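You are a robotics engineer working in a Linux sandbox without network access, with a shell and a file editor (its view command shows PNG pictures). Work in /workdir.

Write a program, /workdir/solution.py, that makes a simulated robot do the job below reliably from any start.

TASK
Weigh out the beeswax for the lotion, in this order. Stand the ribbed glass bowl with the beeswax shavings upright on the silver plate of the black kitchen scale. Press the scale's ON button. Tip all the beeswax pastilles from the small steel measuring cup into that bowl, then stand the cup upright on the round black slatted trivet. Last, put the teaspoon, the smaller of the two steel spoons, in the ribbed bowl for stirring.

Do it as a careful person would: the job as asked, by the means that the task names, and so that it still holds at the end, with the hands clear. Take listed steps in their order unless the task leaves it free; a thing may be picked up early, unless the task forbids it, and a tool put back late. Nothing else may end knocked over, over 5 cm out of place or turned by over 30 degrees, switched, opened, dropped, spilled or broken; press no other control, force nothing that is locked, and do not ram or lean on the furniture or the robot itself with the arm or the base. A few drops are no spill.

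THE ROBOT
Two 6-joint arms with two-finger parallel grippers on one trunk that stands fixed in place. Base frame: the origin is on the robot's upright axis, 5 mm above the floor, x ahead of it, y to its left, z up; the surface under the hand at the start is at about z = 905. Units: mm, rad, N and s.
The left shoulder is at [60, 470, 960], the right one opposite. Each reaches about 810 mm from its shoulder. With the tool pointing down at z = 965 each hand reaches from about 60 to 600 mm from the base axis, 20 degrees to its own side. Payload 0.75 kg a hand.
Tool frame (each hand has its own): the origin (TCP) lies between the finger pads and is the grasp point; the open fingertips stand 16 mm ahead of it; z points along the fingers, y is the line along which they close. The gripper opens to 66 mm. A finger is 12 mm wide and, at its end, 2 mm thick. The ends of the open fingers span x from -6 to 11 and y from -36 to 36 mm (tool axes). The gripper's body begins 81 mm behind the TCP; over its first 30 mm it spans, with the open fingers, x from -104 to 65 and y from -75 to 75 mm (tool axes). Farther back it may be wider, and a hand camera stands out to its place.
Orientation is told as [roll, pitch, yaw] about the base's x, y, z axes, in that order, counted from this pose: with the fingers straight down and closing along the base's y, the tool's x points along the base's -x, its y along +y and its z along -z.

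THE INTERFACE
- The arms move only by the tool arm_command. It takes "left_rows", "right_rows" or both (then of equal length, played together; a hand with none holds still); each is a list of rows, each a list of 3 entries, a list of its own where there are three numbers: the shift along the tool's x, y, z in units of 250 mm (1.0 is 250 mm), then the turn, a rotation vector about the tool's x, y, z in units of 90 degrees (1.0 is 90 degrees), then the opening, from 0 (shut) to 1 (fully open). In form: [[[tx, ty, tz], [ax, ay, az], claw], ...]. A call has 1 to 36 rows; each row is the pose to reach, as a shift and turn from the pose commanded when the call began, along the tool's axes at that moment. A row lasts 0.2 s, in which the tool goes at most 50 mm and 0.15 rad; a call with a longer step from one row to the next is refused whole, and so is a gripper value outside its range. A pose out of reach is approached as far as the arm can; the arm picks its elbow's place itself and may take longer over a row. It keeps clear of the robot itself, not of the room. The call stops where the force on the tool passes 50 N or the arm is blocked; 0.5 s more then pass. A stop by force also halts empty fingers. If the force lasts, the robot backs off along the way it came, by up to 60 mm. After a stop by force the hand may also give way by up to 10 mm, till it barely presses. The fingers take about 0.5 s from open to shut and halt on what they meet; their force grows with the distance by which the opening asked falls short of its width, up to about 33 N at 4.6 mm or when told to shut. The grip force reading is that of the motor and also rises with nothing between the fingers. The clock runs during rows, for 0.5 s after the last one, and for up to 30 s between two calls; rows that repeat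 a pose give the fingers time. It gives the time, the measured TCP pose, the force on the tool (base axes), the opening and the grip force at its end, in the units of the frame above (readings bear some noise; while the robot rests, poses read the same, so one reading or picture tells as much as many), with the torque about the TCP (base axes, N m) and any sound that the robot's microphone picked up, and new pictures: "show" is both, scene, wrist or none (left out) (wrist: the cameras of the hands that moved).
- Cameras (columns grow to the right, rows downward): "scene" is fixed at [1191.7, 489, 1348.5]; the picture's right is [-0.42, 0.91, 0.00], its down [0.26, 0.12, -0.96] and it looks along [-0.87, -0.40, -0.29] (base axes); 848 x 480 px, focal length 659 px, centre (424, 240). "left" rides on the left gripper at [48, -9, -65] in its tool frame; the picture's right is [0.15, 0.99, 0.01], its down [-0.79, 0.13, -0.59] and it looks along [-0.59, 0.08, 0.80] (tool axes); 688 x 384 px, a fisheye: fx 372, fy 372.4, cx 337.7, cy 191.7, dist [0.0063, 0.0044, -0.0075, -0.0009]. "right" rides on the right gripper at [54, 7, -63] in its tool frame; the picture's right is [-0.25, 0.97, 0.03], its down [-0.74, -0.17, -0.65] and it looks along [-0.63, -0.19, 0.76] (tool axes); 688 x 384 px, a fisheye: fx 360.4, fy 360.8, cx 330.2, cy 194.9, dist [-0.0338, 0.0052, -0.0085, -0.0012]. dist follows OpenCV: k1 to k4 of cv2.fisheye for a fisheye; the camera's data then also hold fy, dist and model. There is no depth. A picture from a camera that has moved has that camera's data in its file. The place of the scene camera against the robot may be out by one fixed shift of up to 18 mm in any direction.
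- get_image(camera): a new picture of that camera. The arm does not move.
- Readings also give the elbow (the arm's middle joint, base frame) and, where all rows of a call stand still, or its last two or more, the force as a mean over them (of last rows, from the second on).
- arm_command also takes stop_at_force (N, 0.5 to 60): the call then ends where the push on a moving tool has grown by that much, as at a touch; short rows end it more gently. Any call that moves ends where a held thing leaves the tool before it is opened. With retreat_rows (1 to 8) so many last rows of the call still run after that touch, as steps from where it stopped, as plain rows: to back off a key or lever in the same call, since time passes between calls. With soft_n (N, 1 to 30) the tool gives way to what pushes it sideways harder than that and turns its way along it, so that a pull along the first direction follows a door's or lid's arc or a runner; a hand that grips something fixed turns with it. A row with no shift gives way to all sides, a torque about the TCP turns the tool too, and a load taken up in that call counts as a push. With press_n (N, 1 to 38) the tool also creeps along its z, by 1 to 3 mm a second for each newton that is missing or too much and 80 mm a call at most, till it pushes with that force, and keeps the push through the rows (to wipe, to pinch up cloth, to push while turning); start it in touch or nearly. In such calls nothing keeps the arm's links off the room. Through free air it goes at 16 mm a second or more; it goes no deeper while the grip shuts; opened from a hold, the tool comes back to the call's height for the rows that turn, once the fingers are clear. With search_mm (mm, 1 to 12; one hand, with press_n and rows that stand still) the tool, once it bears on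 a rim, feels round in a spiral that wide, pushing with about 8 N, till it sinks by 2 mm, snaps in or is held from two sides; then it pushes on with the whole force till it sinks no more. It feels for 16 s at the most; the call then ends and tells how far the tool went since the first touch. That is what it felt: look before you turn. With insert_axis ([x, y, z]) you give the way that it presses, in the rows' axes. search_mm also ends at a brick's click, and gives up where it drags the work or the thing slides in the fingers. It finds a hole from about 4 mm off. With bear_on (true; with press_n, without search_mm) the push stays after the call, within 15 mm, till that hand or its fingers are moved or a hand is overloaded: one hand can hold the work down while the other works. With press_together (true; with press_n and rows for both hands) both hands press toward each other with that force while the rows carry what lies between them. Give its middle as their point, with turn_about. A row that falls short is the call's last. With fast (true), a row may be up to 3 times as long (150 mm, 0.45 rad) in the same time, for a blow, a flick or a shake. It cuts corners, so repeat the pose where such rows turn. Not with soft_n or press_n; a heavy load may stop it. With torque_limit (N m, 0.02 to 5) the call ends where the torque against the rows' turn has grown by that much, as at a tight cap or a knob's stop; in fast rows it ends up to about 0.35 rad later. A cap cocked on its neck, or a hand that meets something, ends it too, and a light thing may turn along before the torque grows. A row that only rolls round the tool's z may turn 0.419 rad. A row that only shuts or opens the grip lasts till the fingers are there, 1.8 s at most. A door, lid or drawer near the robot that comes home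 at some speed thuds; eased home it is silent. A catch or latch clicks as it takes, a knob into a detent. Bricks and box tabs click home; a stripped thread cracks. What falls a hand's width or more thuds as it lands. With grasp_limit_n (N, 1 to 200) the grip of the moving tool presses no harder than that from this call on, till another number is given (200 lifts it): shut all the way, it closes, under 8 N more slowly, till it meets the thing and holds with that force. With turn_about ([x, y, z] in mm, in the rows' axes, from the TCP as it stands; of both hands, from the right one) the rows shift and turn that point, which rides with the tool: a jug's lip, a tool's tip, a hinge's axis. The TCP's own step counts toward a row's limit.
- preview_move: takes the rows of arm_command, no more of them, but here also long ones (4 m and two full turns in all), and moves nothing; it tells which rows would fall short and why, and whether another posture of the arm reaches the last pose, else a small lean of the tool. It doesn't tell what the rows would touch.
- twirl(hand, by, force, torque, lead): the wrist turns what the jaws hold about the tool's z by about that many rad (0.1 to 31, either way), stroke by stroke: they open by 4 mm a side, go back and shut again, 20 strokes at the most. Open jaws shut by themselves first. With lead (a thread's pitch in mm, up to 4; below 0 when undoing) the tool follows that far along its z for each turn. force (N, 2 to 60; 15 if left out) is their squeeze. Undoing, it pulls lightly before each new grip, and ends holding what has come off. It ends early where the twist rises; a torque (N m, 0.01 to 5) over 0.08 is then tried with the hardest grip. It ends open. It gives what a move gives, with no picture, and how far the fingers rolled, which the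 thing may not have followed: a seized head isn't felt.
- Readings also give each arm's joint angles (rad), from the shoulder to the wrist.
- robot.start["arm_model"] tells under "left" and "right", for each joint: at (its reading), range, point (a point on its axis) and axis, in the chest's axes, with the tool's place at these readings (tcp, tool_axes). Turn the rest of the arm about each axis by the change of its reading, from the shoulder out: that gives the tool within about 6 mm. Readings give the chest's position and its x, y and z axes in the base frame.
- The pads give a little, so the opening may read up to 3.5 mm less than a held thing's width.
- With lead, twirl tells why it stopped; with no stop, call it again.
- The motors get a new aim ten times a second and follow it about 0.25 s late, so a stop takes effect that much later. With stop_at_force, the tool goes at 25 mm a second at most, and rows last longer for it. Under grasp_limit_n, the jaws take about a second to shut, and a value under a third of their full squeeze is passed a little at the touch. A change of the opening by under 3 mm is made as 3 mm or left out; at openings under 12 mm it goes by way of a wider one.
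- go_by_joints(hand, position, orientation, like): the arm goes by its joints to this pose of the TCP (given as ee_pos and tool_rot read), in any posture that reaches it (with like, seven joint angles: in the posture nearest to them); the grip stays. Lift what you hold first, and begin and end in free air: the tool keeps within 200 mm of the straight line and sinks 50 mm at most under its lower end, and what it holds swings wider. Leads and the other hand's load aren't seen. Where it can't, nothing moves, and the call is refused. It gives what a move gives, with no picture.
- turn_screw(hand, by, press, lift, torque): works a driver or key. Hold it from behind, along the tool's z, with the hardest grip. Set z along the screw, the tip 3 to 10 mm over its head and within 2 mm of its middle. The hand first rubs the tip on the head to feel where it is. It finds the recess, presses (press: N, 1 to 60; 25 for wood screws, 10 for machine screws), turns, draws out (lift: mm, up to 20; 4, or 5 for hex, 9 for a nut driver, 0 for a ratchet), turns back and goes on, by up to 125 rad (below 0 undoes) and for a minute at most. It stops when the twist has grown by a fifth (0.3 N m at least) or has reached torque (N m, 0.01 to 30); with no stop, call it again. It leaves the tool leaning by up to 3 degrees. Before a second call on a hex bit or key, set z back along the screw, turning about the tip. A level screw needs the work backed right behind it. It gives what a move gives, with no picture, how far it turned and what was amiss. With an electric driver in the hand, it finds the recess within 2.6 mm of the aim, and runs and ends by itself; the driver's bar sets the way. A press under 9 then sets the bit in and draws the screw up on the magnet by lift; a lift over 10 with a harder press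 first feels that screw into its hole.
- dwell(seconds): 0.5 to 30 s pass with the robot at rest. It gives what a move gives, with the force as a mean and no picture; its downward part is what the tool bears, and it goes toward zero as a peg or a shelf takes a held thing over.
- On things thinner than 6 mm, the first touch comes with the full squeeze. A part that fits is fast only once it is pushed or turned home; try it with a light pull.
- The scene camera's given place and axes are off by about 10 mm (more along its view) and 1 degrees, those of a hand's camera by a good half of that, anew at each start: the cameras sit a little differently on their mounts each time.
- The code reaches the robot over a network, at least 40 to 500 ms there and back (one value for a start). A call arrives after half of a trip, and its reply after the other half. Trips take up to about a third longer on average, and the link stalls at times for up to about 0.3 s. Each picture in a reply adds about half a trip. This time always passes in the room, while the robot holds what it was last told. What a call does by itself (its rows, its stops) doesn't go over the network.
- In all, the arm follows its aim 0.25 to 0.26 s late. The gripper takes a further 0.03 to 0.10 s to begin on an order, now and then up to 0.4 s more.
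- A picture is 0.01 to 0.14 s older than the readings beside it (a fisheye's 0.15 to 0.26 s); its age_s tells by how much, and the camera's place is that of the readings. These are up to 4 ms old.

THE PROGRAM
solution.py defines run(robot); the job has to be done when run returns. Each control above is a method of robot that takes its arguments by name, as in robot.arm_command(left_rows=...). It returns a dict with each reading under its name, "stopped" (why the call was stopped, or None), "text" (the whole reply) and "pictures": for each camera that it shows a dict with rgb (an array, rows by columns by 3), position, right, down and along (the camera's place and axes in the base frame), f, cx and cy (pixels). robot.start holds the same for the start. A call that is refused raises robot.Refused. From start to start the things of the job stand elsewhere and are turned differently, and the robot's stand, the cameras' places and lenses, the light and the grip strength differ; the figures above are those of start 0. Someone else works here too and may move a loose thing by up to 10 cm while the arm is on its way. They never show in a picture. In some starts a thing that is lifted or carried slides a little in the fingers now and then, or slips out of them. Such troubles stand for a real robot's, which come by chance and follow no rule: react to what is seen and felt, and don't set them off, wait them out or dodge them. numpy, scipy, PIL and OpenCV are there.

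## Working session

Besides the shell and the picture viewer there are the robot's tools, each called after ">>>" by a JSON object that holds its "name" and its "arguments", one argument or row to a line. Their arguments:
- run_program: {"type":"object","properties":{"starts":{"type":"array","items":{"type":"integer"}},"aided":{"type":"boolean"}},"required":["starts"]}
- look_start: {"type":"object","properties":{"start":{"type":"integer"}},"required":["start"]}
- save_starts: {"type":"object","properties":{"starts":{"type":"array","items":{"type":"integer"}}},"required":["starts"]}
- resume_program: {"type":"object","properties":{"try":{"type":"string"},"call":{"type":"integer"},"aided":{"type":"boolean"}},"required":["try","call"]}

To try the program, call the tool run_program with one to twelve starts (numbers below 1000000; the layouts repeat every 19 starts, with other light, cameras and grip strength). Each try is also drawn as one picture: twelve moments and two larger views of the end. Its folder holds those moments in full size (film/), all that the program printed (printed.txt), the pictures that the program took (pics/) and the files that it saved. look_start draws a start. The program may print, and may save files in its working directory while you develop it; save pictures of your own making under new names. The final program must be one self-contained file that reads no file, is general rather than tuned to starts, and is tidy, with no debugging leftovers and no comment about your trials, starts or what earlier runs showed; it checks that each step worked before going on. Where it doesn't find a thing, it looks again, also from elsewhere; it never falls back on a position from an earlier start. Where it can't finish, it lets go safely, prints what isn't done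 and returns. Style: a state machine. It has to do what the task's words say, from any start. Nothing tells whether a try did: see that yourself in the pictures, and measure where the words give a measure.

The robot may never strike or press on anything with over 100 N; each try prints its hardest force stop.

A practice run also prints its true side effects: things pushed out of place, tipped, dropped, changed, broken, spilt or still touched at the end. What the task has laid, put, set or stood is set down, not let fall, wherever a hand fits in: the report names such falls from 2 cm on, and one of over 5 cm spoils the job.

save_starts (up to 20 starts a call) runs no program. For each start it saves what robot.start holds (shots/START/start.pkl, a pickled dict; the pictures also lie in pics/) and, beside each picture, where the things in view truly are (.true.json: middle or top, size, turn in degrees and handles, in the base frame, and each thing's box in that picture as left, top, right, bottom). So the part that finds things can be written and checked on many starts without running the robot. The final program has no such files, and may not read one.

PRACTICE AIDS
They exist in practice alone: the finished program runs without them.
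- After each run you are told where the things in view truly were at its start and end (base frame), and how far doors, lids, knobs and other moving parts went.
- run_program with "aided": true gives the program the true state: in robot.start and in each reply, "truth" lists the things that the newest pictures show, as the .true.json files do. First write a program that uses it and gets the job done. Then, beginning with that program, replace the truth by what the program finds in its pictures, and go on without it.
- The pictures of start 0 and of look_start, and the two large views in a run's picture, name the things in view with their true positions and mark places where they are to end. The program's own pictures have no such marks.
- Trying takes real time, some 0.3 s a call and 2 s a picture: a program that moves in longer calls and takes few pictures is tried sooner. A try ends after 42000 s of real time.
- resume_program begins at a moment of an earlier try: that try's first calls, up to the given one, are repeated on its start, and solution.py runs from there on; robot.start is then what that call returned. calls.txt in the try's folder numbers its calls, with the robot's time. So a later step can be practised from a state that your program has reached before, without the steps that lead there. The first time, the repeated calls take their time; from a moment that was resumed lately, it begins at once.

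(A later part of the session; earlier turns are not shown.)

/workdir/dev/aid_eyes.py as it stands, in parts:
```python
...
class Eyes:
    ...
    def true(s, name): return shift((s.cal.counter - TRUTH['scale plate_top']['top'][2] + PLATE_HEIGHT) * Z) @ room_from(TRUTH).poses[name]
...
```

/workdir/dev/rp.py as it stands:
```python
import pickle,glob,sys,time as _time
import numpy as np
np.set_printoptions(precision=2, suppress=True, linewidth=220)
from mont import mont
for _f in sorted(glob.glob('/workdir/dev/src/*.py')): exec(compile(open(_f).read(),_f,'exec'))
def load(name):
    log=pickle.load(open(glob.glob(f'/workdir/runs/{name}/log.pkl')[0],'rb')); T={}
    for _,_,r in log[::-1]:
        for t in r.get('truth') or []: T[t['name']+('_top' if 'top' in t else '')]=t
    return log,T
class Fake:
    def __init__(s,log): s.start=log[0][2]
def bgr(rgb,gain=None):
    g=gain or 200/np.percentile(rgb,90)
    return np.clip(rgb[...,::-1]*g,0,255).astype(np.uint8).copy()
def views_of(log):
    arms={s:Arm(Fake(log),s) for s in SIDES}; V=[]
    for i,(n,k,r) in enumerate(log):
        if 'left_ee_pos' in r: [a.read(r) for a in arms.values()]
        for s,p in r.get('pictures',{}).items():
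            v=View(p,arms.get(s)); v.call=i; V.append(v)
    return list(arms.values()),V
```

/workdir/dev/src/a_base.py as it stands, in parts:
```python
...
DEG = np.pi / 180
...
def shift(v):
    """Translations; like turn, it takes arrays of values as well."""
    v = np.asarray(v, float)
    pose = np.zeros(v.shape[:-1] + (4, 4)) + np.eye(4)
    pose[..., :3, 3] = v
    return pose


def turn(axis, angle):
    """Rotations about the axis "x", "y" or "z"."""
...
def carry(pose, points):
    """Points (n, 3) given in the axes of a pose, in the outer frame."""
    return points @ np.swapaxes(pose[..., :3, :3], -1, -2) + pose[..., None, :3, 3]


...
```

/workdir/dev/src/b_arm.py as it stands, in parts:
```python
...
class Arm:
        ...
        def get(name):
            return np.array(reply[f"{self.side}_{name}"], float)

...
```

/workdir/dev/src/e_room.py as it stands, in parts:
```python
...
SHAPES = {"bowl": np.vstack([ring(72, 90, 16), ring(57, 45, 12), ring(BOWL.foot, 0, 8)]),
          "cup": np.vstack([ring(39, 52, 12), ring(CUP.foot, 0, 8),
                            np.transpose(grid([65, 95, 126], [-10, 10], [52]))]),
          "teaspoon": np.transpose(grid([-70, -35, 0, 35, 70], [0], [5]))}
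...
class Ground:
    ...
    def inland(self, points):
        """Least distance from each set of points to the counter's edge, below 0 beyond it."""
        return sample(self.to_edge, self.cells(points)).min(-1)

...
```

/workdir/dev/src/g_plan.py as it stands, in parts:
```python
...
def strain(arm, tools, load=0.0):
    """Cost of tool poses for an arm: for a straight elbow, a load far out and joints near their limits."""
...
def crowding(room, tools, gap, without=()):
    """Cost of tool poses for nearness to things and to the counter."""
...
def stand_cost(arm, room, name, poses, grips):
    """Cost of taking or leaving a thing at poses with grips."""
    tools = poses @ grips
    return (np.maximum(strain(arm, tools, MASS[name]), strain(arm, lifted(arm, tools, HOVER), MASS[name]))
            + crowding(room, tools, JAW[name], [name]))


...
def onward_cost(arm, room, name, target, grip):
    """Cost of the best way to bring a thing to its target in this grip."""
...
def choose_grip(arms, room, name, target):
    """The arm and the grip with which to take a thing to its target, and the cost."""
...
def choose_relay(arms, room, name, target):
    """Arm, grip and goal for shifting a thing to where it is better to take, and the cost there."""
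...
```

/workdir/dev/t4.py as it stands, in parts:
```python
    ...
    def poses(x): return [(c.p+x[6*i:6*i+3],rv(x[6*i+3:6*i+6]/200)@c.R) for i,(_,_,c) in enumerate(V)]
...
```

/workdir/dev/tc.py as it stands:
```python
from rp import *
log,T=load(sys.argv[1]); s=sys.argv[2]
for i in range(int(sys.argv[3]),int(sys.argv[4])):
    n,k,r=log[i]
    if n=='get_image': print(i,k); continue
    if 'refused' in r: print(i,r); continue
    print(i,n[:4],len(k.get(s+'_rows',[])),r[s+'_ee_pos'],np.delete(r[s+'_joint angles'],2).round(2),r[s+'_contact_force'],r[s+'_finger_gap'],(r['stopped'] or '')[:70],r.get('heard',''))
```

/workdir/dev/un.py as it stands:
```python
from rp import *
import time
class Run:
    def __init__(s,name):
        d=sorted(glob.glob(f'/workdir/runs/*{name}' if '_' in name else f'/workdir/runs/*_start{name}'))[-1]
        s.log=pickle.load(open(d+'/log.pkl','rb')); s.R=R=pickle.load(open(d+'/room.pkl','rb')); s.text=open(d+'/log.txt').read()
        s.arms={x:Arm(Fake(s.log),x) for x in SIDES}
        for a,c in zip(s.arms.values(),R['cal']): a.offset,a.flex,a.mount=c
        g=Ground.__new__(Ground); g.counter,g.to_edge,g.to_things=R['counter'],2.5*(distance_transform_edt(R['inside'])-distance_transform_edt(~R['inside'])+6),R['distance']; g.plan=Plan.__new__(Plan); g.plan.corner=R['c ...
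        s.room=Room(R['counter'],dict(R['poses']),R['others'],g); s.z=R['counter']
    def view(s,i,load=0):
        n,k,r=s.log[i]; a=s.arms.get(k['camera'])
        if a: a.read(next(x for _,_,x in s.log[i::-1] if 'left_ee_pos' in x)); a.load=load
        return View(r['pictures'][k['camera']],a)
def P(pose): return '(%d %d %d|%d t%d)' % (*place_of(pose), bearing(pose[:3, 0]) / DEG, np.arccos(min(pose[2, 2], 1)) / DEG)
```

View /workdir/view/m.png

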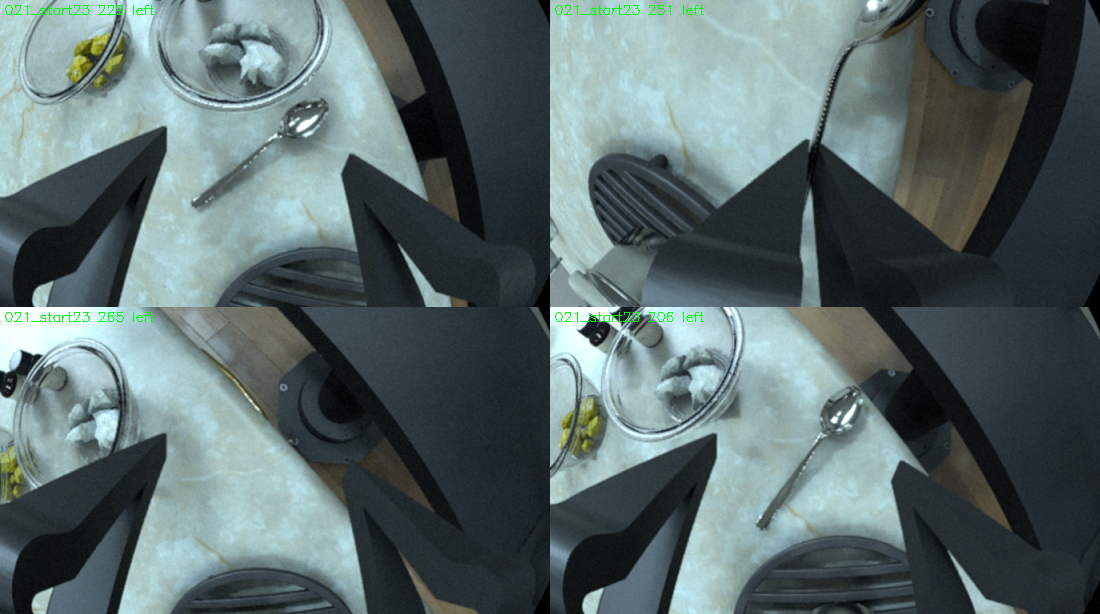

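```bash
cd /workdir/dev && python3 - <<'E'
from un import *
R=Run('021_start23')
room=R.room; z=R.z
room.poses['teaspoon']=shift([434,-9,z])@turn('z',-157*DEG)
room.poses['bowl']=shift([405,367,z+19.4]); room.poses['cup']=shift([430,158,z+18])@turn('z',104*DEG)
arms=list(R.arms.values())
a,g,c=choose_grip(arms,room,'teaspoon','bowl'); t=room.poses['teaspoon']@g
print(a.side,c,np.arccos(-t[2,2])/DEG,stand_cost(a,room,'teaspoon',room.poses['teaspoon'],g),onward_cost(a,room,'teaspoon','bowl',g),strain(a,t),crowding(room,t,28,['teaspoon']))
print(g.round(2))
m,h,s,c=choose_relay(arms,room,'teaspoon','bowl'); print(m.side,P(s),c,room.ground.inland(carry(s,SHAPES['teaspoon'])))
print([P(p) for _,p in room.others])
E
cat src/b_arm.py
```

```text
left 7.659643239774932 22.26874449529686 2.4197153122322557 0.0004750433797257329 1.3287095580812518 0.37595342753381017
[[  0.98  -0.     0.17 -26.03]
 [ -0.06  -0.94   0.34  -5.19]
 [  0.16  -0.34  -0.93  20.13]
 [  0.     0.     0.     1.  ]]
left (327 19 918|-97 t0) 5.575579318855135 15.934610139684295
['(417 -91 917|0 t0)', '(567 -149 918|0 t0)', '(572 583 918|0 t0)']
# ---------------------------------------------------------------------- arms

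MAX_GAP = 66.0
TIP = np.array([3.3, 0.0, 16.0])  # middle of the fingertips, in tool axes
# Corners of one finger in tool axes, y counted from its tip's inner face.
FINGER = np.array([[8.2, 0, 16], [8.2, 2, 16], [-1.6, 0, 16], [-1.6, 2, 16],
                   [20.6, 5.9, -45], [20.6, 28.1, -45], [-23.2, 5.9, -45], [-23.2, 28.1, -45]])
# Points round the gripper's rail, its two cameras and the wrist.
GRIPPER = np.hstack([grid([-36, 0, 36], [-75, -38, 0, 38, 75], [-81, -111]),
                     grid([-104, -65], [-30, 30], [-81, -130]),
                     grid([45, 68], [-20, 20], [-60, -105]),
                     grid([-35, 35], [-35, 35], [-160, -220])]).T


def finger_corners(gap, sign):
    return (FINGER + gap / 2 * Y) * [1, sign, 1]


def hand_points(gap):
    """Points on the outside of the hand, in tool axes."""
    outer = np.array([finger_corners(gap, sign)[1::2] for sign in (-1, 1)])
    return np.vstack([np.linspace(outer[:, :2], outer[:, 2:], 8).reshape(-1, 3), GRIPPER])


class Arm:
    """Kinematics and motion of one arm.

    The motors' readings are off by a joint error that Calibration finds.
    "Motor" angles are as read; all other angles and poses are true ones.
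    """

    SAG = np.array([0, 3.4, 0, 30, 10, 0]) * 1e-3  # rad per N m
    DRAG = np.array([1.5, 10, 7, 2, 3, 2]) * 1e-3  # rad lost to friction
    DRAG_BY_LOAD = np.array([0, 1.0, 0, 0, 0, 0]) * 1e-3

    def __init__(self, robot, side):
        self.robot, self.side = robot, side
        model = robot.start["arm_model"][side]
        points, axes, at, limits = (np.delete(model[key], 2, 0)
                                    for key in ("point", "axis", "at", "range"))
        upper, fore = points[2] - points[1], points[4] - points[2]
        hand = np.array(model["tcp"]) - points[4]
        self.shoulder = points[1] + robot.start["chest position"]
        self.upper, self.fore, self.hand = norm(upper), norm(fore), norm(hand)
        self.crank = np.arctan2(upper @ np.cross(axes[1], Z), upper[2]) - at[1]
        self.signs = np.sign([axes[0] @ Z, 1, 1, axes[3] @ fore, 1, axes[5] @ hand])
        self.low, self.high = np.sort(limits * self.signs[:, None]).T
        self.low[2] = self.crank + 0.3  # the elbow stays bent
        self.low[4] = 0.15  # and so does the wrist
        self.offset, self.flex = np.zeros(6), np.zeros(6)
        self.mount = np.eye(4)  # correction of the camera's place on the hand
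        self.load = 0.0  # kg
        self.opening = MAX_GAP
        self.read(robot.start)
        self.bracket = inverse(self.reading) @ camera_pose(robot.start["pictures"][side])
        self.start_afresh()

    def start_afresh(self):
        """Take the pose as read for the commanded one."""
        self.lean, self.trim = np.zeros(6), np.zeros(6)
        self.goal, self.commanded = self.motors, self.reading
        self.anchored = False  # whether the commanded pose is known exactly

    def frames(self, q):
        """Frames after each joint; the last one is the tool's pose."""
        waist = shift(self.shoulder) @ turn("z", q[..., 0])
        upper = waist @ turn("y", q[..., 1] + self.crank)
        fore = upper @ shift(self.upper * Z) @ turn("y", q[..., 2] - self.crank)
        rolled = fore @ shift(self.fore * Z) @ turn("z", q[..., 3])
        wrist = rolled @ turn("y", q[..., 4])
        tool = wrist @ shift(self.hand * Z) @ turn("z", q[..., 5])
        return waist, upper, fore, rolled, wrist, tool

    def forward(self, q):
        return self.frames(q)[-1]

    def solve(self, poses):
        """Joint angles, elbow up; out of reach, the elbow comes out straight."""
        wrist = place_of(poses) - poses[..., :3, 2] * self.hand - self.shoulder
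        cosine = (norm(wrist) ** 2 - self.upper ** 2 - self.fore ** 2) / (2 * self.upper * self.fore)
        bend = np.arccos(np.clip(cosine, -1, 1))
        rise = (np.arctan2(norm(wrist[..., :2]), wrist[..., 2])
                - np.arctan2(self.fore * np.sin(bend), self.upper + self.fore * np.cos(bend)))
        rest = turn("y", -rise - bend) @ turn("z", -bearing(wrist)) @ poses
        return np.stack([bearing(wrist), rise - self.crank, bend + self.crank,
                         np.arctan2(rest[..., 1, 2], rest[..., 0, 2]),
                         np.arccos(np.clip(rest[..., 2, 2], -1, 1)),
                         np.arctan2(rest[..., 2, 1], -rest[..., 2, 0])], -1)

    def slack(self, poses):
        """How far the nearest joint is from its limit; below 0: out of reach."""
        q = self.solve(poses)
        return np.minimum(q - self.low, self.high - q).min(-1)

    def weight_torques(self, q):
        frames = self.frames(q)
        _, shoulder, elbow, wrist, _, tcp = map(place_of, frames)
        masses = ((1, (shoulder + elbow) / 2, 0.8), (2, (elbow + wrist) / 2, 0.75),
                  (5, 0.6 * wrist + 0.4 * tcp, 0.7), (5, tcp, self.load))
        torques = []
        for joint, (frame, column) in enumerate(zip(frames, (2, 1, 1, 2, 1, 2))):
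            lever = sum((at - place_of(frame)) * kg for link, at, kg in masses if link >= joint)
            axis = frame[..., :3, column]
            torques.append(9.8e-3 * (lever[..., 0] * axis[..., 1] - lever[..., 1] * axis[..., 0]))
        return np.stack(torques, -1)

    def joint_error(self, torques):
        return self.offset + self.flex * torques

    def read(self, reply):
        def get(name):
            return np.array(reply[f"{self.side}_{name}"], float)

        roll, pitch, yaw = get("tool_rot")
        self.reading = (shift(get("ee_pos")) @ turn("z", yaw) @ turn("y", pitch)
                        @ turn("x", roll) @ turn("y", np.pi))
        self.motors = np.delete(get("joint angles"), 2) * self.signs
        self.gap = float(get("finger_gap"))
        self.heard = str(reply.get("heard", ""))

    @property
    def joints(self):
        return self.motors + self.joint_error(self.weight_torques(self.motors))

    @property
    def pose(self):
        """Where the tool is."""
        return self.forward(self.joints)

    @property
    def target(self):
        """Where the tool was last sent."""
        return self.forward(self.goal + self.joint_error(self.weight_torques(self.goal)))

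    @property
    def lag(self):
        """How far the tool has stayed above its target, as when it bears on something."""
        return (self.pose - self.target)[2, 3]

    def aim_for(self, motors):
        """The command that brings the soft, dragging joints to these angles."""
        torques = self.weight_torques(motors)
        drag = self.DRAG + self.DRAG_BY_LOAD * np.abs(torques)
        return self.forward(motors + self.lean * drag - self.SAG * torques + self.trim)

    def anchor(self):
        """If the commanded pose is in doubt, rise a little by an absolute command."""
        if self.anchored:
            return
        q = self.solve(shift(5 * Z) @ self.target)
        motors = q - self.joint_error(self.weight_torques(q))
        self.lean, self.trim = np.sign(motors - self.motors), np.zeros(6)
        aim = self.aim_for(motors)
        angles = Rotation.from_matrix((aim @ turn("y", np.pi))[:3, :3]).as_euler("xyz")
        reply = self.robot.go_by_joints(hand=self.side, position=place_of(aim).tolist(),
                                        orientation=angles.tolist(),
                                        like=np.insert(motors * self.signs, 2, 0).tolist())
        self.goal, self.commanded, self.anchored = motors, aim, True
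        self.take(reply)

    def take(self, reply):
        self.read(reply)
        self.anchored &= "out of reach" not in reply["text"]
        if reply["stopped"]:
            self.start_afresh()
            raise Retry(f"the {self.side} arm was stopped: {reply['stopped']}")

    def play(self, path, opening=None, hold=0):
        """Run through joint angles, one row each, and rest for hold rows."""
        if opening is not None:
            self.opening = opening
        aims = [self.commanded]
        for q in path:
            motors = q - self.joint_error(self.weight_torques(q))
            step = motors - self.goal
            lean = np.clip(self.lean + np.where(np.abs(step) > 1e-4, step, 0) / 5e-4, -1, 1)
            self.trim *= (1 - np.abs(lean - self.lean) / 2) * np.exp(-np.abs(step).max())
            self.lean, self.goal = lean, motors
            aim = self.aim_for(motors)
            count = 1 + int(max(norm(place_of(aim - aims[-1])) / 48,
                                norm(rotvec_between(aims[-1], aim)) / 0.145))
            aims += list(between(aims[-1], aim, np.arange(1, count + 1) / count))
        aims = aims[1:] + aims[-1:] * hold
        for first in range(0, len(aims), 36):
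            part, base = aims[first:first + 36], self.commanded
            rows = [[(place_of(inverse(base) @ aim) / 250).tolist(),
                     (rotvec_between(base, aim) / (np.pi / 2)).tolist(),
                     self.opening / MAX_GAP] for aim in part]
            reply = self.robot.arm_command(**{f"{self.side}_rows": rows})
            self.commanded = part[-1]
            self.take(reply)

    def follow(self, poses, **options):
        """Run through tool poses, one row each."""
        path = self.solve(poses)
        jumps = np.abs(np.diff(np.vstack([self.goal, path]), axis=0))
        if self.slack(poses).min() < -0.03 or jumps.max() > 1.0:
            raise Retry(f"the way is out of the {self.side} arm's reach")
        self.play(path, **options)

    def line(self, pose, step=20.0, grip=np.eye(4), **options):
        """Bring the tool, or a thing that it has in this grip, straight to a pose."""
        start = self.target @ inverse(grip)
        steps = max(norm(place_of(pose - start)), 250 * norm(rotvec_between(start, pose))) / step
        self.follow(between(start, pose, eased(steps)) @ grip, **options)

    def raised(self, q, floor):
        """Joint angles with the shoulder turned back until the hand is above a height."""
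        q = q.copy()
        for _ in range(100):
            low = carry(self.forward(q), hand_points(MAX_GAP))[..., 2].min(-1) < floor
            q[..., 1] -= 0.01 * low
        return q

    def travel(self, pose, floor):
        """Go to a pose by even turns of the joints, crossing above a height."""
        def way(start, end):
            steps = np.abs((end - start) / [0.07, 0.06, 0.1, 0.12, 0.12, 0.13]).max()
            return start + eased(steps)[:, None] * (end - start) if steps > 0 else np.empty((0, 6))

        start, end = self.solve(self.target), self.solve(pose)
        first, last = self.raised(start, floor), self.raised(end, floor)
        if not self.anchored:
            self.play(way(start, first))
            self.anchor()
            start = first
        self.play(np.vstack([way(start, first), self.raised(way(first, last), floor), way(last, end)]))

    def settle(self, tolerance=1.5, rounds=4):
        """Take up what the joints still lack of the last target."""
        for _ in range(rounds):
            if norm(place_of(self.pose - self.target)) < tolerance:
                return
            lack = self.goal - self.motors
            back = (lack * self.lean <= 0) & (np.abs(lack) > tolerance / 750)
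            self.trim = np.where(back, 0, np.clip(self.trim + lack, -0.03, 0.03))
            self.lean = np.where(back, np.sign(lack), self.lean)
            self.play([self.solve(self.target)])

    def come_to_rest(self):
        """Settle in free air, and make sure that the tool has arrived."""
        self.settle(3)
        if norm(place_of(self.pose - self.target)) > 7 or norm(rotvec_between(self.pose, self.target)) > 0.06:
            self.goal, self.anchored = self.motors, False
            raise Retry(f"the {self.side} hand has not arrived where it was sent")

    def set_opening(self, opening):
        self.play([], opening=opening, hold=3)
```

```bash
cd /workdir/dev && python3 tc.py 021_start23 right 356 368; python3 - <<'E'
import json,glob
f=sorted(glob.glob('/workdir/shots/23/pics/*scene.true.json'))[0]
T=json.load(open(f))
T=T if isinstance(T,list) else T.get('things',T)
for t in (T if isinstance(T,list) else T.values()):
    print({k:v for k,v in t.items() if k in ('name','middle','top','size')})
E
```

```text
356 arm_ 32 [462.3, -154.5, 1072.7] [0.49 0.4  1.04 0.46 1.51 1.57] [-16.6, -8.8, -7.9] 66.0  
357 arm_ 1 [462.8, -154.4, 1071.8] [0.49 0.41 1.04 0.46 1.51 1.58] [-18.4, -11.4, -9.5] 66.0  
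358 {'camera': 'right'}
359 arm_ 34 [437.6, -212.9, 988.6] [ 0.45  0.19  1.62  0.37  1.12 -1.15] [0.2, 1.5, 5.5] 66.0  
360 arm_ 1 [437.6, -212.9, 988.5] [ 0.45  0.19  1.62  0.37  1.12 -1.15] [0.3, 0.8, 4.5] 66.0  
361 {'camera': 'right'}
362 arm_ 3 [438.2, -213.1, 988.0] [ 0.45  0.19  1.62  0.38  1.12 -1.16] [-0.9, 1.3, 3.7] 28.0  
363 arm_ 19 [435.4, -173.3, 1004.5] [ 0.58  0.04  1.89  0.43  0.56 -0.84] [-5.1, -4.9, 11.1] 28.4  
364 arm_ 1 [438.8, -171.2, 1004.6] [ 0.58  0.05  1.87  0.43  0.56 -0.84] [-9.3, -5.6, 9.1] 28.4  
365 arm_ 1 [439.4, -170.6, 1004.3] [ 0.58  0.05  1.87  0.43  0.56 -0.85] [4.6, 2.2, 21.7] 28.8  
366 arm_ 1 [439.0, -170.9, 1004.3] [ 0.58  0.05  1.87  0.43  0.57 -0.85] [8.1, 5.5, 25.6] 28.8  
367 arm_ 1 [438.1, -171.9, 1004.4] [ 0.57  0.05  1.87  0.43  0.57 -0.85] [11.7, 8.9, 29.4] 28.8  
{'name': 'ribbed glass bowl', 'size': [144.0, 144.0, 90.0]}
{'name': 'scale plate', 'top': [401.0, 370.0, 939.0], 'size': [100.0, 100.0]}
{'name': 'scale power button'}
{'name': 'measuring cup', 'size': [165.0, 78.0, 52.0]}
{'name': 'trivet', 'top': [433.0, 161.0, 938.0], 'size': [122.0, 122.0]}
{'name': 'teaspoon', 'size': [140.0, 29.0, 14.0]}
{'name': 'kitchen scale', 'size': [180.0, 180.0, 20.0]}
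{'name': 'spoon', 'size': [189.0, 39.0, 18.0]}
{'name': 'scale tare button'}
{'name': 'pot holder', 'size': [182.0, 201.0, 12.0]}
{'name': 'timer dial'}
{'name': 'hot plate dial'}
{'name': 'kitchen timer', 'size': [62.0, 62.0, 34.0]}
{'name': 'lavender bottle cap', 'size': [22.0, 22.0, 18.0]}
{'name': 'tea tree bottle cap', 'size': [22.0, 22.0, 18.0]}
{'name': 'lavender oil bottle', 'size': [29.0, 29.0, 64.0]}
```

```bash
cd /workdir && grep -h "grasp " runs/01[6-9]*/log.txt runs/02*/log.txt | awk '{print $3, $8}' | sort -k1,1 -k2,2n | awk '{a[$1]=a[$1]" "$2} END{for(k in a) print k, a[k]}'; cat dev/r5.py; cat dev/ed.py; cat dev/r3.py
```

```text
teaspoon  0.2 0.2 0.2 0.2 0.3 0.3 0.3 0.3 0.3 0.4 0.4 0.4 0.5 0.5 0.5 0.6 0.6 0.7 0.7 0.9 1.3 1.3 1.5 2.3 2.6 3.2 6.0 7.4 7.8 9.8 16.1 16.2 16.3 19.8 19.9
cup  0.0 0.0 0.1 0.1 0.1 0.2 0.2 0.2 0.2 0.2 0.3 0.3 0.3 0.3 0.3 0.4 0.4 0.4 0.5 0.6 0.6 0.8 0.8 0.8 0.9 1.0 1.0 1.0 1.3 1.4 1.6 1.9 1.9 2.3 2.7 3.2 3.3 3.5
bowl  0.0 0.0 0.0 0.0 0.0 0.0 0.0 0.0 0.0 0.0 0.0 0.0 0.0 0.0 0.0 0.0 0.0 0.0 0.0 0.0 0.0 0.0 0.0 0.1 0.1 0.1 0.1 0.2 0.2 0.2 0.3 0.3 0.4 0.5
from r4 import *
for name,call in (('020_start23',177),('020_start24',218),('020_start27',172)):
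    r=Run(name); i,arm,g0,bowl=next(pours(r)); room=r.room; origin=room.poses['cup']; room.poses['bowl']=bowl
    v=r.view(call,.1); e=Eyes(None,[],room); e.snap=lambda a:v; g=e.grip_on('cup',arm,(g0,g0)); arm.goal=arm.motors
    room.poses['cup']=arm.pose@inverse(g); q=arm.solve(arm.target)
    print(name,P(room.poses['cup']),'q',q,'strain',strain(arm,arm.target,.05))
    goal=origin if '27' in name else cheapest(stand_options(arm,room,'cup','trivet',g0),'')
    goal=shift(14*Z)@cheapest(rest_options(arm,room,'cup',goal,g,g0),''); print('  goal',P(goal),arm.solve(goal@g),strain(arm,goal@g,.05))
    t=time.time(); w,c=carry_options(arm,room,'cup',g,goal); k=c.argmin(); print('  ',c[k].round(1),round(time.time()-t,1),P(w[k][0]),P(w[k][len(w[k])//2]),P(w[k][-1]),strain(arm,w[k]@g,.05).round()[::2],room.clearance(carry(w[k],SHAPES['cup']),['cup']).round()[::2])
def sub(f,a,b):
    f='/workdir/dev/'+f; s=open(f).read(); assert s.count(a)==1,(f,a,s.count(a)); open(f,'w').write(s.replace(a,b))
def cut(f,a,z,b):
    f='/workdir/dev/'+f; s=open(f).read(); assert s.count(a)==1,(f,a,s.count(a)); i=s.index(a); j=s.index(z,i+1) if z else len(s); open(f,'w').write(s[:i]+b+s[j:])
from un import *
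for d in sorted(glob.glob('/workdir/runs/%s*/room.pkl'%sys.argv[1]))[int(sys.argv[2])::2]:
    r=Run(d.split('/')[-2]); room=r.room; arms=list(r.arms.values()); out=d.split('/')[-2]
    room.poses['bowl']=room.poses['scale'].copy()
    for name in ('cup','teaspoon'):
        arm,grip,c=choose_grip(arms,room,name,'bowl'); out+=f' | {name} c{c:.1f}'
        if c>=6:
            m,h,spot,c2=choose_relay(arms,room,name,'bowl'); out+=f' relay {c2:.1f}'
            if c2+1.5<c: room.poses[name]=spot; arm,grip,c=choose_grip(arms,room,name,'bowl'); out+=f' -> c{c:.1f}'
        if name=='cup':
            w=cheapest(pour_options(arm,room,grip),''); cups=pour_poses(arm,room.poses['bowl'],grip,w,np.linspace(0,POUR_TILT,40))
            out+=' tip %d lee %d body %d'%(wrap(w[0]-bearing(place_of(grip@shift(TIP))))/DEG,w[2],room.clearance(carry(cups@grip,GRIPPER),['cup']).min()); room.poses['cup']=room.poses['trivet']
        else:
            arm.goal=arm.solve(lifted(arm,room.poses[name]@grip,22)); arm.goal-=arm.joint_error(arm.weight_torques(arm.goal))
            t=cheapest(inland_options(arm,room,name,grip),'')[-1]; e=lambda t:room.ground.inland(carry(t@inverse(grip),SHAPES[name]))
            out+=' edge %d -> %d move %s'%(e(arm.target),e(t),place_of(t-arm.target)[:2].round())
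    print(out)
```

```bash
cd /workdir && grep -h "see teaspoon [lr]1 " runs/01[6-9]*/log.txt runs/02*/log.txt | awk '{print substr($5,1,4)}' | sort -n | uniq -c | awk '{printf "%s:%s ", $2,$1}'; echo; grep -h "is_under" runs/01[6-9]*/log.txt runs/02*/log.txt | awk '{print $3,$5}' | sort -k1,1 -k2,2n | awk '{a[$1]=a[$1]" "$2} END{for(k in a) print k, a[k]}'; grep -h "spoon score" runs/01[6-9]*/log.txt runs/02*/log.txt | awk '{print $4}' | sort -n | tr '\n' ' '; cat dev/src/f_find.py
```

```text
:2 0.24:1 0.27:2 0.28:2 0.29:3 0.30:3 0.31:1 0.32:3 0.33:2 0.34:2 0.35:4 0.36:4 0.37:1 0.38:1 0.39:1 0.40:2 0.41:2 0.42:2 0.43:1 0.46:3 0.47:1 0.48:2 0.49:9 0.50:1 0.51:4 0.52:3 0.53:9 0.54:9 0.55:8 0.56:4 0.57:4 0.58:5 0.59:12 0.60:13 0.61:11 0.62:6 0.63:2 0.64:5 0.65:4 0.68:2 
teaspoon  0.01 0.05 0.37 0.38 0.49 0.50 0.51 0.52 0.53 0.56 0.57 0.57 0.57 0.60 0.60 0.61 0.64 0.65 0.65 0.65 0.65 0.66 0.67 0.69 0.70
cup  0.46 0.48 0.48 0.49 0.49 0.49 0.49 0.49 0.50 0.50 0.51 0.51 0.52 0.53 0.54 0.54 0.54 0.54 0.55 0.56 0.56 0.56 0.57 0.58 0.58 0.59 0.59 0.59 0.60 0.60 0.61 0.62 0.63 0.63 0.65
bowl  0.37 0.38 0.38 0.39 0.40 0.40 0.41 0.41 0.53 0.54 0.55 0.55 0.56 0.57 0.59 0.60 0.60 0.61 0.62 0.63 0.63 0.64 0.64 0.65 0.65 0.66 0.66 0.66
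0.15 0.44 0.45 0.55 0.55 0.57 0.57 0.58 0.58 0.60 0.60 0.61 0.64 0.65 0.69 0.70 0.70 0.70 0.71 0.75 # ------------------------------------------------------------------- finding

EDGE, DARK, YELLOW, SMOOTH, PLAIN, SHINY, CLEAR = 0, 2, 3, 4, 5, 6, 7  # layers of View.cues; edges take two


@dataclass
class Mark:
    """Points on a thing that show one cue; those of an edge have its directions too."""

    cue: int
    weight: float
    points: np.ndarray
    tangents: np.ndarray = field(default_factory=lambda: X)


def oval(weight, middle, radii, count=48):
    """The edge of a level oval, with as many points for each direction."""
    stretch, angles = np.r_[np.ones(2) * radii, 0], around(count)
    return Mark(EDGE, weight, middle + stretch * unit(stretch * heading(angles)), heading(angles + np.pi / 2))


def strip(weight, stations, count=14):
    """Both edges of a strip along x; a station is x, half the width and the height."""
    x = np.linspace(stations[0][0], stations[-1][0], count)
    points = np.stack([np.interp(x, np.transpose(stations)[0], part) for part in np.transpose(stations)], 1)
    points = np.array([points, points * [1, -1, 1]])
    return Mark(EDGE, weight, np.vstack(points), np.vstack(np.gradient(points, axis=1)))


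def spoon_look(size):
    handle = strip(0.7, size * SPOON_HANDLE)
    return [oval(1.0, size * SPOON_DISH, size * np.array([22.2, 14.5]), 24), handle,
            Mark(SHINY, 0.8, size * (SPOON_DISH + ring(10, 0, 10) * [1.5, 1, 1])),
            Mark(SHINY, 0.4, handle.points[::2] * [1, 0, 1]),
            Mark(PLAIN, 0.4, size * (SPOON_DISH + ring(24, 0, 12) * [1.35, 1, 1])),
            *[Mark(PLAIN, 0.3, size * np.transpose(grid(np.arange(-65, 20, 14), [y], [7]))) for y in (-11, 11)]]


CUP_LOOK = [oval(2.0, CUP.height * Z, CUP.rim), strip(1.0, [(46, 7.6, 51), (80, 7.8, 51), (116, 10, 50.5)])]
LOOKS = {
    "bowl": [oval(2.0, 87.7 * Z, 69.7, 72), Mark(YELLOW, 0.7, ring(16, 25, 8)),
             Mark(EDGE, 0.3, ring(60, 50, 36), ring(0.35, 1, 36))],
    "plain bowl": [oval(1.0, 67 * Z, 61.5, 72)],
    "cup": CUP_LOOK,
    "full cup": CUP_LOOK + [Mark(YELLOW, 0.6, ring(20, CUP.height, 12))],
    "scale": [oval(1.0, 0 * Z, PLATE_RADIUS), oval(1.0, SCALE_MIDDLE * X - 4 * Z, SCALE_RADIUS - 0.5),
              oval(0.2, ON_BUTTON, 8.5, 12), oval(0.2, ON_BUTTON * [1, -1, 1], 8.5, 12),
              Mark(EDGE, 0.5, DISPLAY + np.transpose(grid([-12, 12], np.arange(-24, 25, 6), [0])), Y),
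              Mark(DARK, 0.3, ring(82, -3, 24) + SCALE_MIDDLE * X)],
    "trivet": [oval(1.0, 0 * Z, TRIVET_RADIUS - 1), oval(0.5, 0 * Z, 81.5),
               Mark(EDGE, 1.0, np.vstack([ring(30, 0, 12), ring(58, 0, 24)])),
               Mark(DARK, 0.7, np.vstack([ring(40, 0, 12), ring(80, 0, 24)]))],
    "teaspoon": spoon_look(1.0)}
HANDLE_LOOK = [*[strip(1.0, part, 5) for part in (SPOON_HANDLE[:2], SPOON_HANDLE[1:3], SPOON_HANDLE[2:])],
               Mark(SHINY, 1.0, strip(1.0, SPOON_HANDLE).points * [1, 0, 1])]
# What a thing might be mistaken for, and where that would lie in the thing's axes.
RIVALS = {"full cup": ([oval(1.0, 53 * Z, 33)], np.eye(4)),  # a jar's lid
          "bowl": (LOOKS["plain bowl"], np.eye(4)),
          "teaspoon": (spoon_look(BIG_SPOON), shift((1 - BIG_SPOON) * SPOON_DISH * X))}
STANDING = np.array([5, 5, 0.6, 0, 0, 0.07])  # how far off a standing thing's rough pose may be


def close_look(name, pose, view):
    """What shows of a thing at the fingers; of the cup, the near rim, the far rim and the wall's outlines."""
    if name != "cup":
        return {"bowl": LOOKS["bowl"], "teaspoon": HANDLE_LOOK}[name]
    eye = place_of(inverse(pose) @ view.pose)
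    half = np.arccos(min(CUP.wall / norm(eye * LEVEL), 0.9))
    near, far = (bearing(eye) + np.linspace(*span, 24) for span in ((-half, half), (half, 2 * np.pi - half)))
    up = np.linspace(0.1, 0.85, 10)[:, None]
    walls = [(CUP.foot + up * (CUP.wall - CUP.foot)) * heading(side) + up * CUP.height * Z for side in far[[0, -1]]]
    return [*[Mark(EDGE, weight, 37.5 * heading(arc) + 50.7 * Z, heading(arc + np.pi / 2))
              for weight, arc in ((1.5, near), (1.0, far))],
            Mark(EDGE, 1.0, np.vstack(walls), Z), Mark(SMOOTH, 0.5, ring(10, CUP.height, 8))]


def blend(look, scores):
    """The geometric mean of the marks' scores, so that none can be missing."""
    logs = sum(mark.weight * np.log(np.maximum(score, -0.05) + 0.1) for mark, score in zip(look, scores))
    return np.exp(logs / sum(mark.weight for mark in look)) - 0.1


def overlay(views, middle, reach, cell):
    """The cues of all views in one plan, layer by layer."""
    total, seen = 0, 0.15
    for view in views:
        plan = Plan(view, middle, reach, cell)
        trust = (plan.clear * view.trust(plan.points))[..., None]
        tones = view.cues(plan.pixels)[..., DARK:CLEAR]
        total, seen = total + trust * np.dstack([edge_field(plan.gray), tones]), seen + trust
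    return np.moveaxis(blur((total / seen).astype(np.float32), 0.7), 2, 0)


def search(views, look, middle, reach, yaws, count):
    """The likeliest poses of a thing that stands at the middle's height."""
    cell, margin = 2.5, 56
    heights = [round(mark.points[:, 2].mean()) for mark in look]
    plans = {height: np.pad(overlay(views, middle + height * Z, reach, cell), [(0,), (margin,), (margin,)])
             for height in set(heights)}
    rows, columns = np.subtract(plans[heights[0]].shape[1:], 2 * margin)

    def fit(mark, plan, yaw):
        cells = np.rint(carry(turn("z", yaw), mark.points) / cell).astype(int) + margin
        twice = 2 * (bearing(mark.tangents) + yaw) * np.ones(len(cells))
        total = 0
        for (column, row, _), angle in zip(cells, twice.astype(np.float32)):
            part = plan[mark.cue:, row:row + rows, column:column + columns]
            total = total + (part[0] * np.cos(angle) + part[1] * np.sin(angle) if mark.cue == EDGE else part[0])
        return total / len(cells)

    best, best_yaw, poses = -1, 0, []
    for yaw in yaws:
        scores = blend(look, [fit(mark, plans[height], yaw) for mark, height in zip(look, heights)])
        best, best_yaw = np.maximum(scores, best), np.where(scores > best, yaw, best_yaw)
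    for _ in range(count):
        row, column = np.unravel_index(best.argmax(), best.shape)
        place = middle + cell * np.array([column - columns // 2, row - rows // 2, 0])
        poses.append(shift(place) @ turn("z", best_yaw[row, column]))
        cv2.circle(best, (int(column), int(row)), 14, -1, -1)
    return poses


def likeness(views, look, poses, sigma=SHARP):
    """How well the views agree with a thing at each of these poses, at most 1."""
    scores = []
    for mark in look:
        points, ahead = carry(poses, mark.points), carry(poses, mark.points + unit(mark.tangents))
        total, seen = 0.015, 0.15
        for view in views:
            pixels = view.pixels(points)
            cues = view.cues(pixels, sigma)
            shown = cues[..., mark.cue]
            if mark.cue == EDGE:
                twice = 2 * bearing(view.pixels(ahead) - pixels)
                shown = shown * np.cos(twice) + cues[..., EDGE + 1] * np.sin(twice)
            trust = view.trust(place_of(poses[0]))
            total, seen = total + trust * shown.mean(1), seen + trust * cues[..., CLEAR].mean(1)
        scores.append(total / seen)
    return blend(look, scores) * np.ones(len(poses))


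def refine(views, look, pose, spread, pivot=np.zeros(3)):
    """The pose nearby that agrees best with the views, and its likeness.

    The spread tells how far the pose may be off: in shifts and in turns about
    the pivot, all in the thing's axes.
    """
    def moved(steps):
        steps = steps * spread
        return pose @ twist(pivot + steps[:, :3], steps[:, 3:]) @ shift(-pivot)

    views = [view for view in views if any(view.sees(carry(pose, mark.points)).any() for mark in look)]
    random, best = np.random.default_rng(0), np.zeros((1, 6))
    coarse = 8 if any(norm(view.eye - place_of(pose)) < 160 for view in views) else 4
    for sigma, size in zip(np.minimum(BLURS, coarse).repeat(4), 1.2 * 0.72 ** np.arange(16)):
        first, second, third = best[random.integers(len(best), size=(3, 160))]
        steps = np.vstack([best, first + 0.6 * (second - third) + size * random.normal(size=(160, 6))])
        steps *= spread > 0
        scores = likeness(views, look, moved(steps), sigma) - 0.005 * (steps ** 2).sum(1)
        best = steps[np.argsort(-scores)[:20]]
    return moved(best)[0], likeness(views, look, moved(best))[0]


def find(views, kind, middle, reach, count=3, known=0.0):
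    """Poses at which a standing thing shows, with their likeness.

    Within the known distance of the middle, it can't be mistaken for another thing.
    """
    found, yaws = [], around(1 if kind.endswith("bowl") else 72)
    for start in search(views, LOOKS[kind], middle, reach, yaws, count):
        pose, score = refine(views, LOOKS[kind], start, STANDING)
        if kind in RIVALS and norm(place_of(pose) - middle) > known:
            rival, place = RIVALS[kind]
            if refine(views, rival, pose @ place, STANDING * [2, 1, 1, 1, 1, 1])[1] > score:
                continue
        found.append((pose, score))
    return found
```

```bash
cd /workdir && grep "see teaspoon [lr]1 0.\(3[7-9]\|4\|50\|51\)" runs/01[6-9]*/log.txt runs/02*/log.txt | grep -v 021_start23 | cut -c6-110; grep -B3 -A8 "NEAR" runs/021_start23/log.txt runs/021_start28/log.txt | cut -c18-150 | grep -v " see "
```

```text
016_start19/log.txt:278   see teaspoon r1 0.49(431 -133 908|11 t0) 0.42(481 -170 907|97 t0)
017_start29/log.txt:55   see teaspoon l1 0.49(319 196 910|-156 t0) 0.32(275 132 909|85 t0) 0.30(272 227 9
017_start29/log.txt:63   see teaspoon l1 0.39(628 665 909|162 t0) 0.34(555 722 910|-72 t0)
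017_start29/log.txt:78   see teaspoon l1 0.49(319 196 911|-156 t0) 0.32(276 132 911|85 t0) 0.31(268 231 9
017_start29/log.txt:224   see teaspoon l1 0.46(320 197 911|-157 t0) 0.31(280 228 911|-85 t0) 0.29(310 145
018_start20/log.txt:54   see teaspoon r1 0.48(337 -131 912|-168 t0) 0.29(283 -92 912|-79 t0) 0.28(287 -18
018_start20/log.txt:67   see teaspoon r1 0.48(337 -131 915|-169 t0) 0.38(503 -121 915|-139 t0) 0.28(290 -
018_start20/log.txt:254   see teaspoon r1 0.49(336 -133 915|-167 t0) 0.29(284 -92 914|-77 t0) 0.27(291 -1
018_start20/log.txt:316   see teaspoon r1 0.50(337 -131 915|-169 t0) 0.28(290 -185 915|80 t0)
018_start20/log.txt:325   see teaspoon r1 0.51(337 -131 915|-168 t0) 0.31(300 -123 914|142 t0) 0.27(294 -
018_start34/log.txt:320   see teaspoon r1 0.42(553 -589 911|165 t0) 0.39(504 -498 911|-96 t0)
018_start34/log.txt:323   see teaspoon r1 0.46(558 -578 911|169 t0) 0.42(491 -600 911|-84 t0) 0.41(468 -5
018_start34/log.txt:329   see teaspoon r1 0.38(425 -220 911|-39 t0) 0.29(382 -190 911|-41 t0) 0.28(377 -2
018_start34/log.txt:336   see teaspoon r1 0.43(544 -573 911|172 t0) 0.38(500 -610 911|95 t0)
018_start34/log.txt:339   see teaspoon r1 0.40(516 -640 911|-61 t0)
018_start34/log.txt:342   see teaspoon r1 0.41(452 -542 911|-29 t0) 0.41(500 -611 911|92 t0) 0.40(541 -57
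018_start34/log.txt:348   see teaspoon r1 0.42(500 -611 911|93 t0) 0.41(550 -575 911|170 t0) 0.39(453 -54
018_start34/log.txt:354   see teaspoon r1 0.41(540 -574 911|169 t0) 0.41(500 -611 911|94 t0) 0.40(452 -54
020_start20/log.txt:54   see teaspoon r1 0.47(336 -133 913|-166 t0) 0.30(283 -92 913|-79 t0) 0.27(294 -18
020_start20/log.txt:57   see teaspoon r1 0.51(338 -131 913|-166 t0) 0.34(394 6 913|-121 t0)
020_start20/log.txt:75   see teaspoon r1 0.51(338 -131 914|-166 t0) 0.37(410 -36 914|169 t0)
020_start20/log.txt:250   see teaspoon r1 0.46(336 -130 914|-169 t0)
021_start31/log.txt:62   see teaspoon r1 0.40(550 -828 907|79 t0)
021_start32/log.txt:217   see teaspoon l1 0.51(340 -17 912|-155 t0) 0.32(276 12 912|-65 t0)
log.txt-175   pourway tip -100 lee 28 (was 12) c3.3
log.txt-177 POUR -> STAND_CUP t=396.7 cpu=72
log.txt-179   held cup gap 3.6 (349 406 1056|113 t4) turned [ 8. 23.  9.] 
log.txt:182   NEAR convey/line/follow held-bowl 6 (80,18)
log.txt-184   held cup gap 3.6 (431 160 947|98 t0) turned [ 7. 23.  6.] 
log.txt-185   has_moved ('trivet',) False
log.txt-195   release cup seen (431 162 936|100 t0) first (434 178 938|95 t23)
log.txt-197 STAND_CUP -> CHECK_CUP t=429.2 cpu=73
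log.txt-200   offset [-1. -2. -0.]

log.txt-202   is_under cup True 0.54 [-1.  1.  2.]
log.txt-209   held cup gap 4.6 (581 117 928|-102 t2) turned [-1. -2.  2.] 
log.txt-209 TAKE_CUP -> POUR t=None cpu=80
log.txt:210   NEAR convey/line/follow held-bowl 4 (26,78)
log.txt-215   held cup gap 4.6 (390 29 1057|-68 t3) turned [ 2. -3.  6.] 
log.txt-216   has_moved ('bowl',) False
log.txt-217   pourway tip 165 lee 40 (was 36) c5.9
log.txt-219 POUR -> STAND_CUP t=420.0 cpu=81
log.txt-221   held cup gap 4.0 (393 29 1055|-75 t5) turned [ 4. -9.  2.] 
log.txt:226   NEAR convey/line/follow held-bowl 14 (81,19)
log.txt-228   held cup gap 4.0 (425 180 945|-64 t0) turned [ 5. -9. -3.] 
log.txt-229   has_moved ('trivet',) False
log.txt-235   release cup seen (424 178 935|-59 t0) first (420 181 936|-56 t10)
log.txt-237 STAND_CUP -> CHECK_CUP t=444.8 cpu=82
log.txt-240   offset [ 2. -1. -0.]
```

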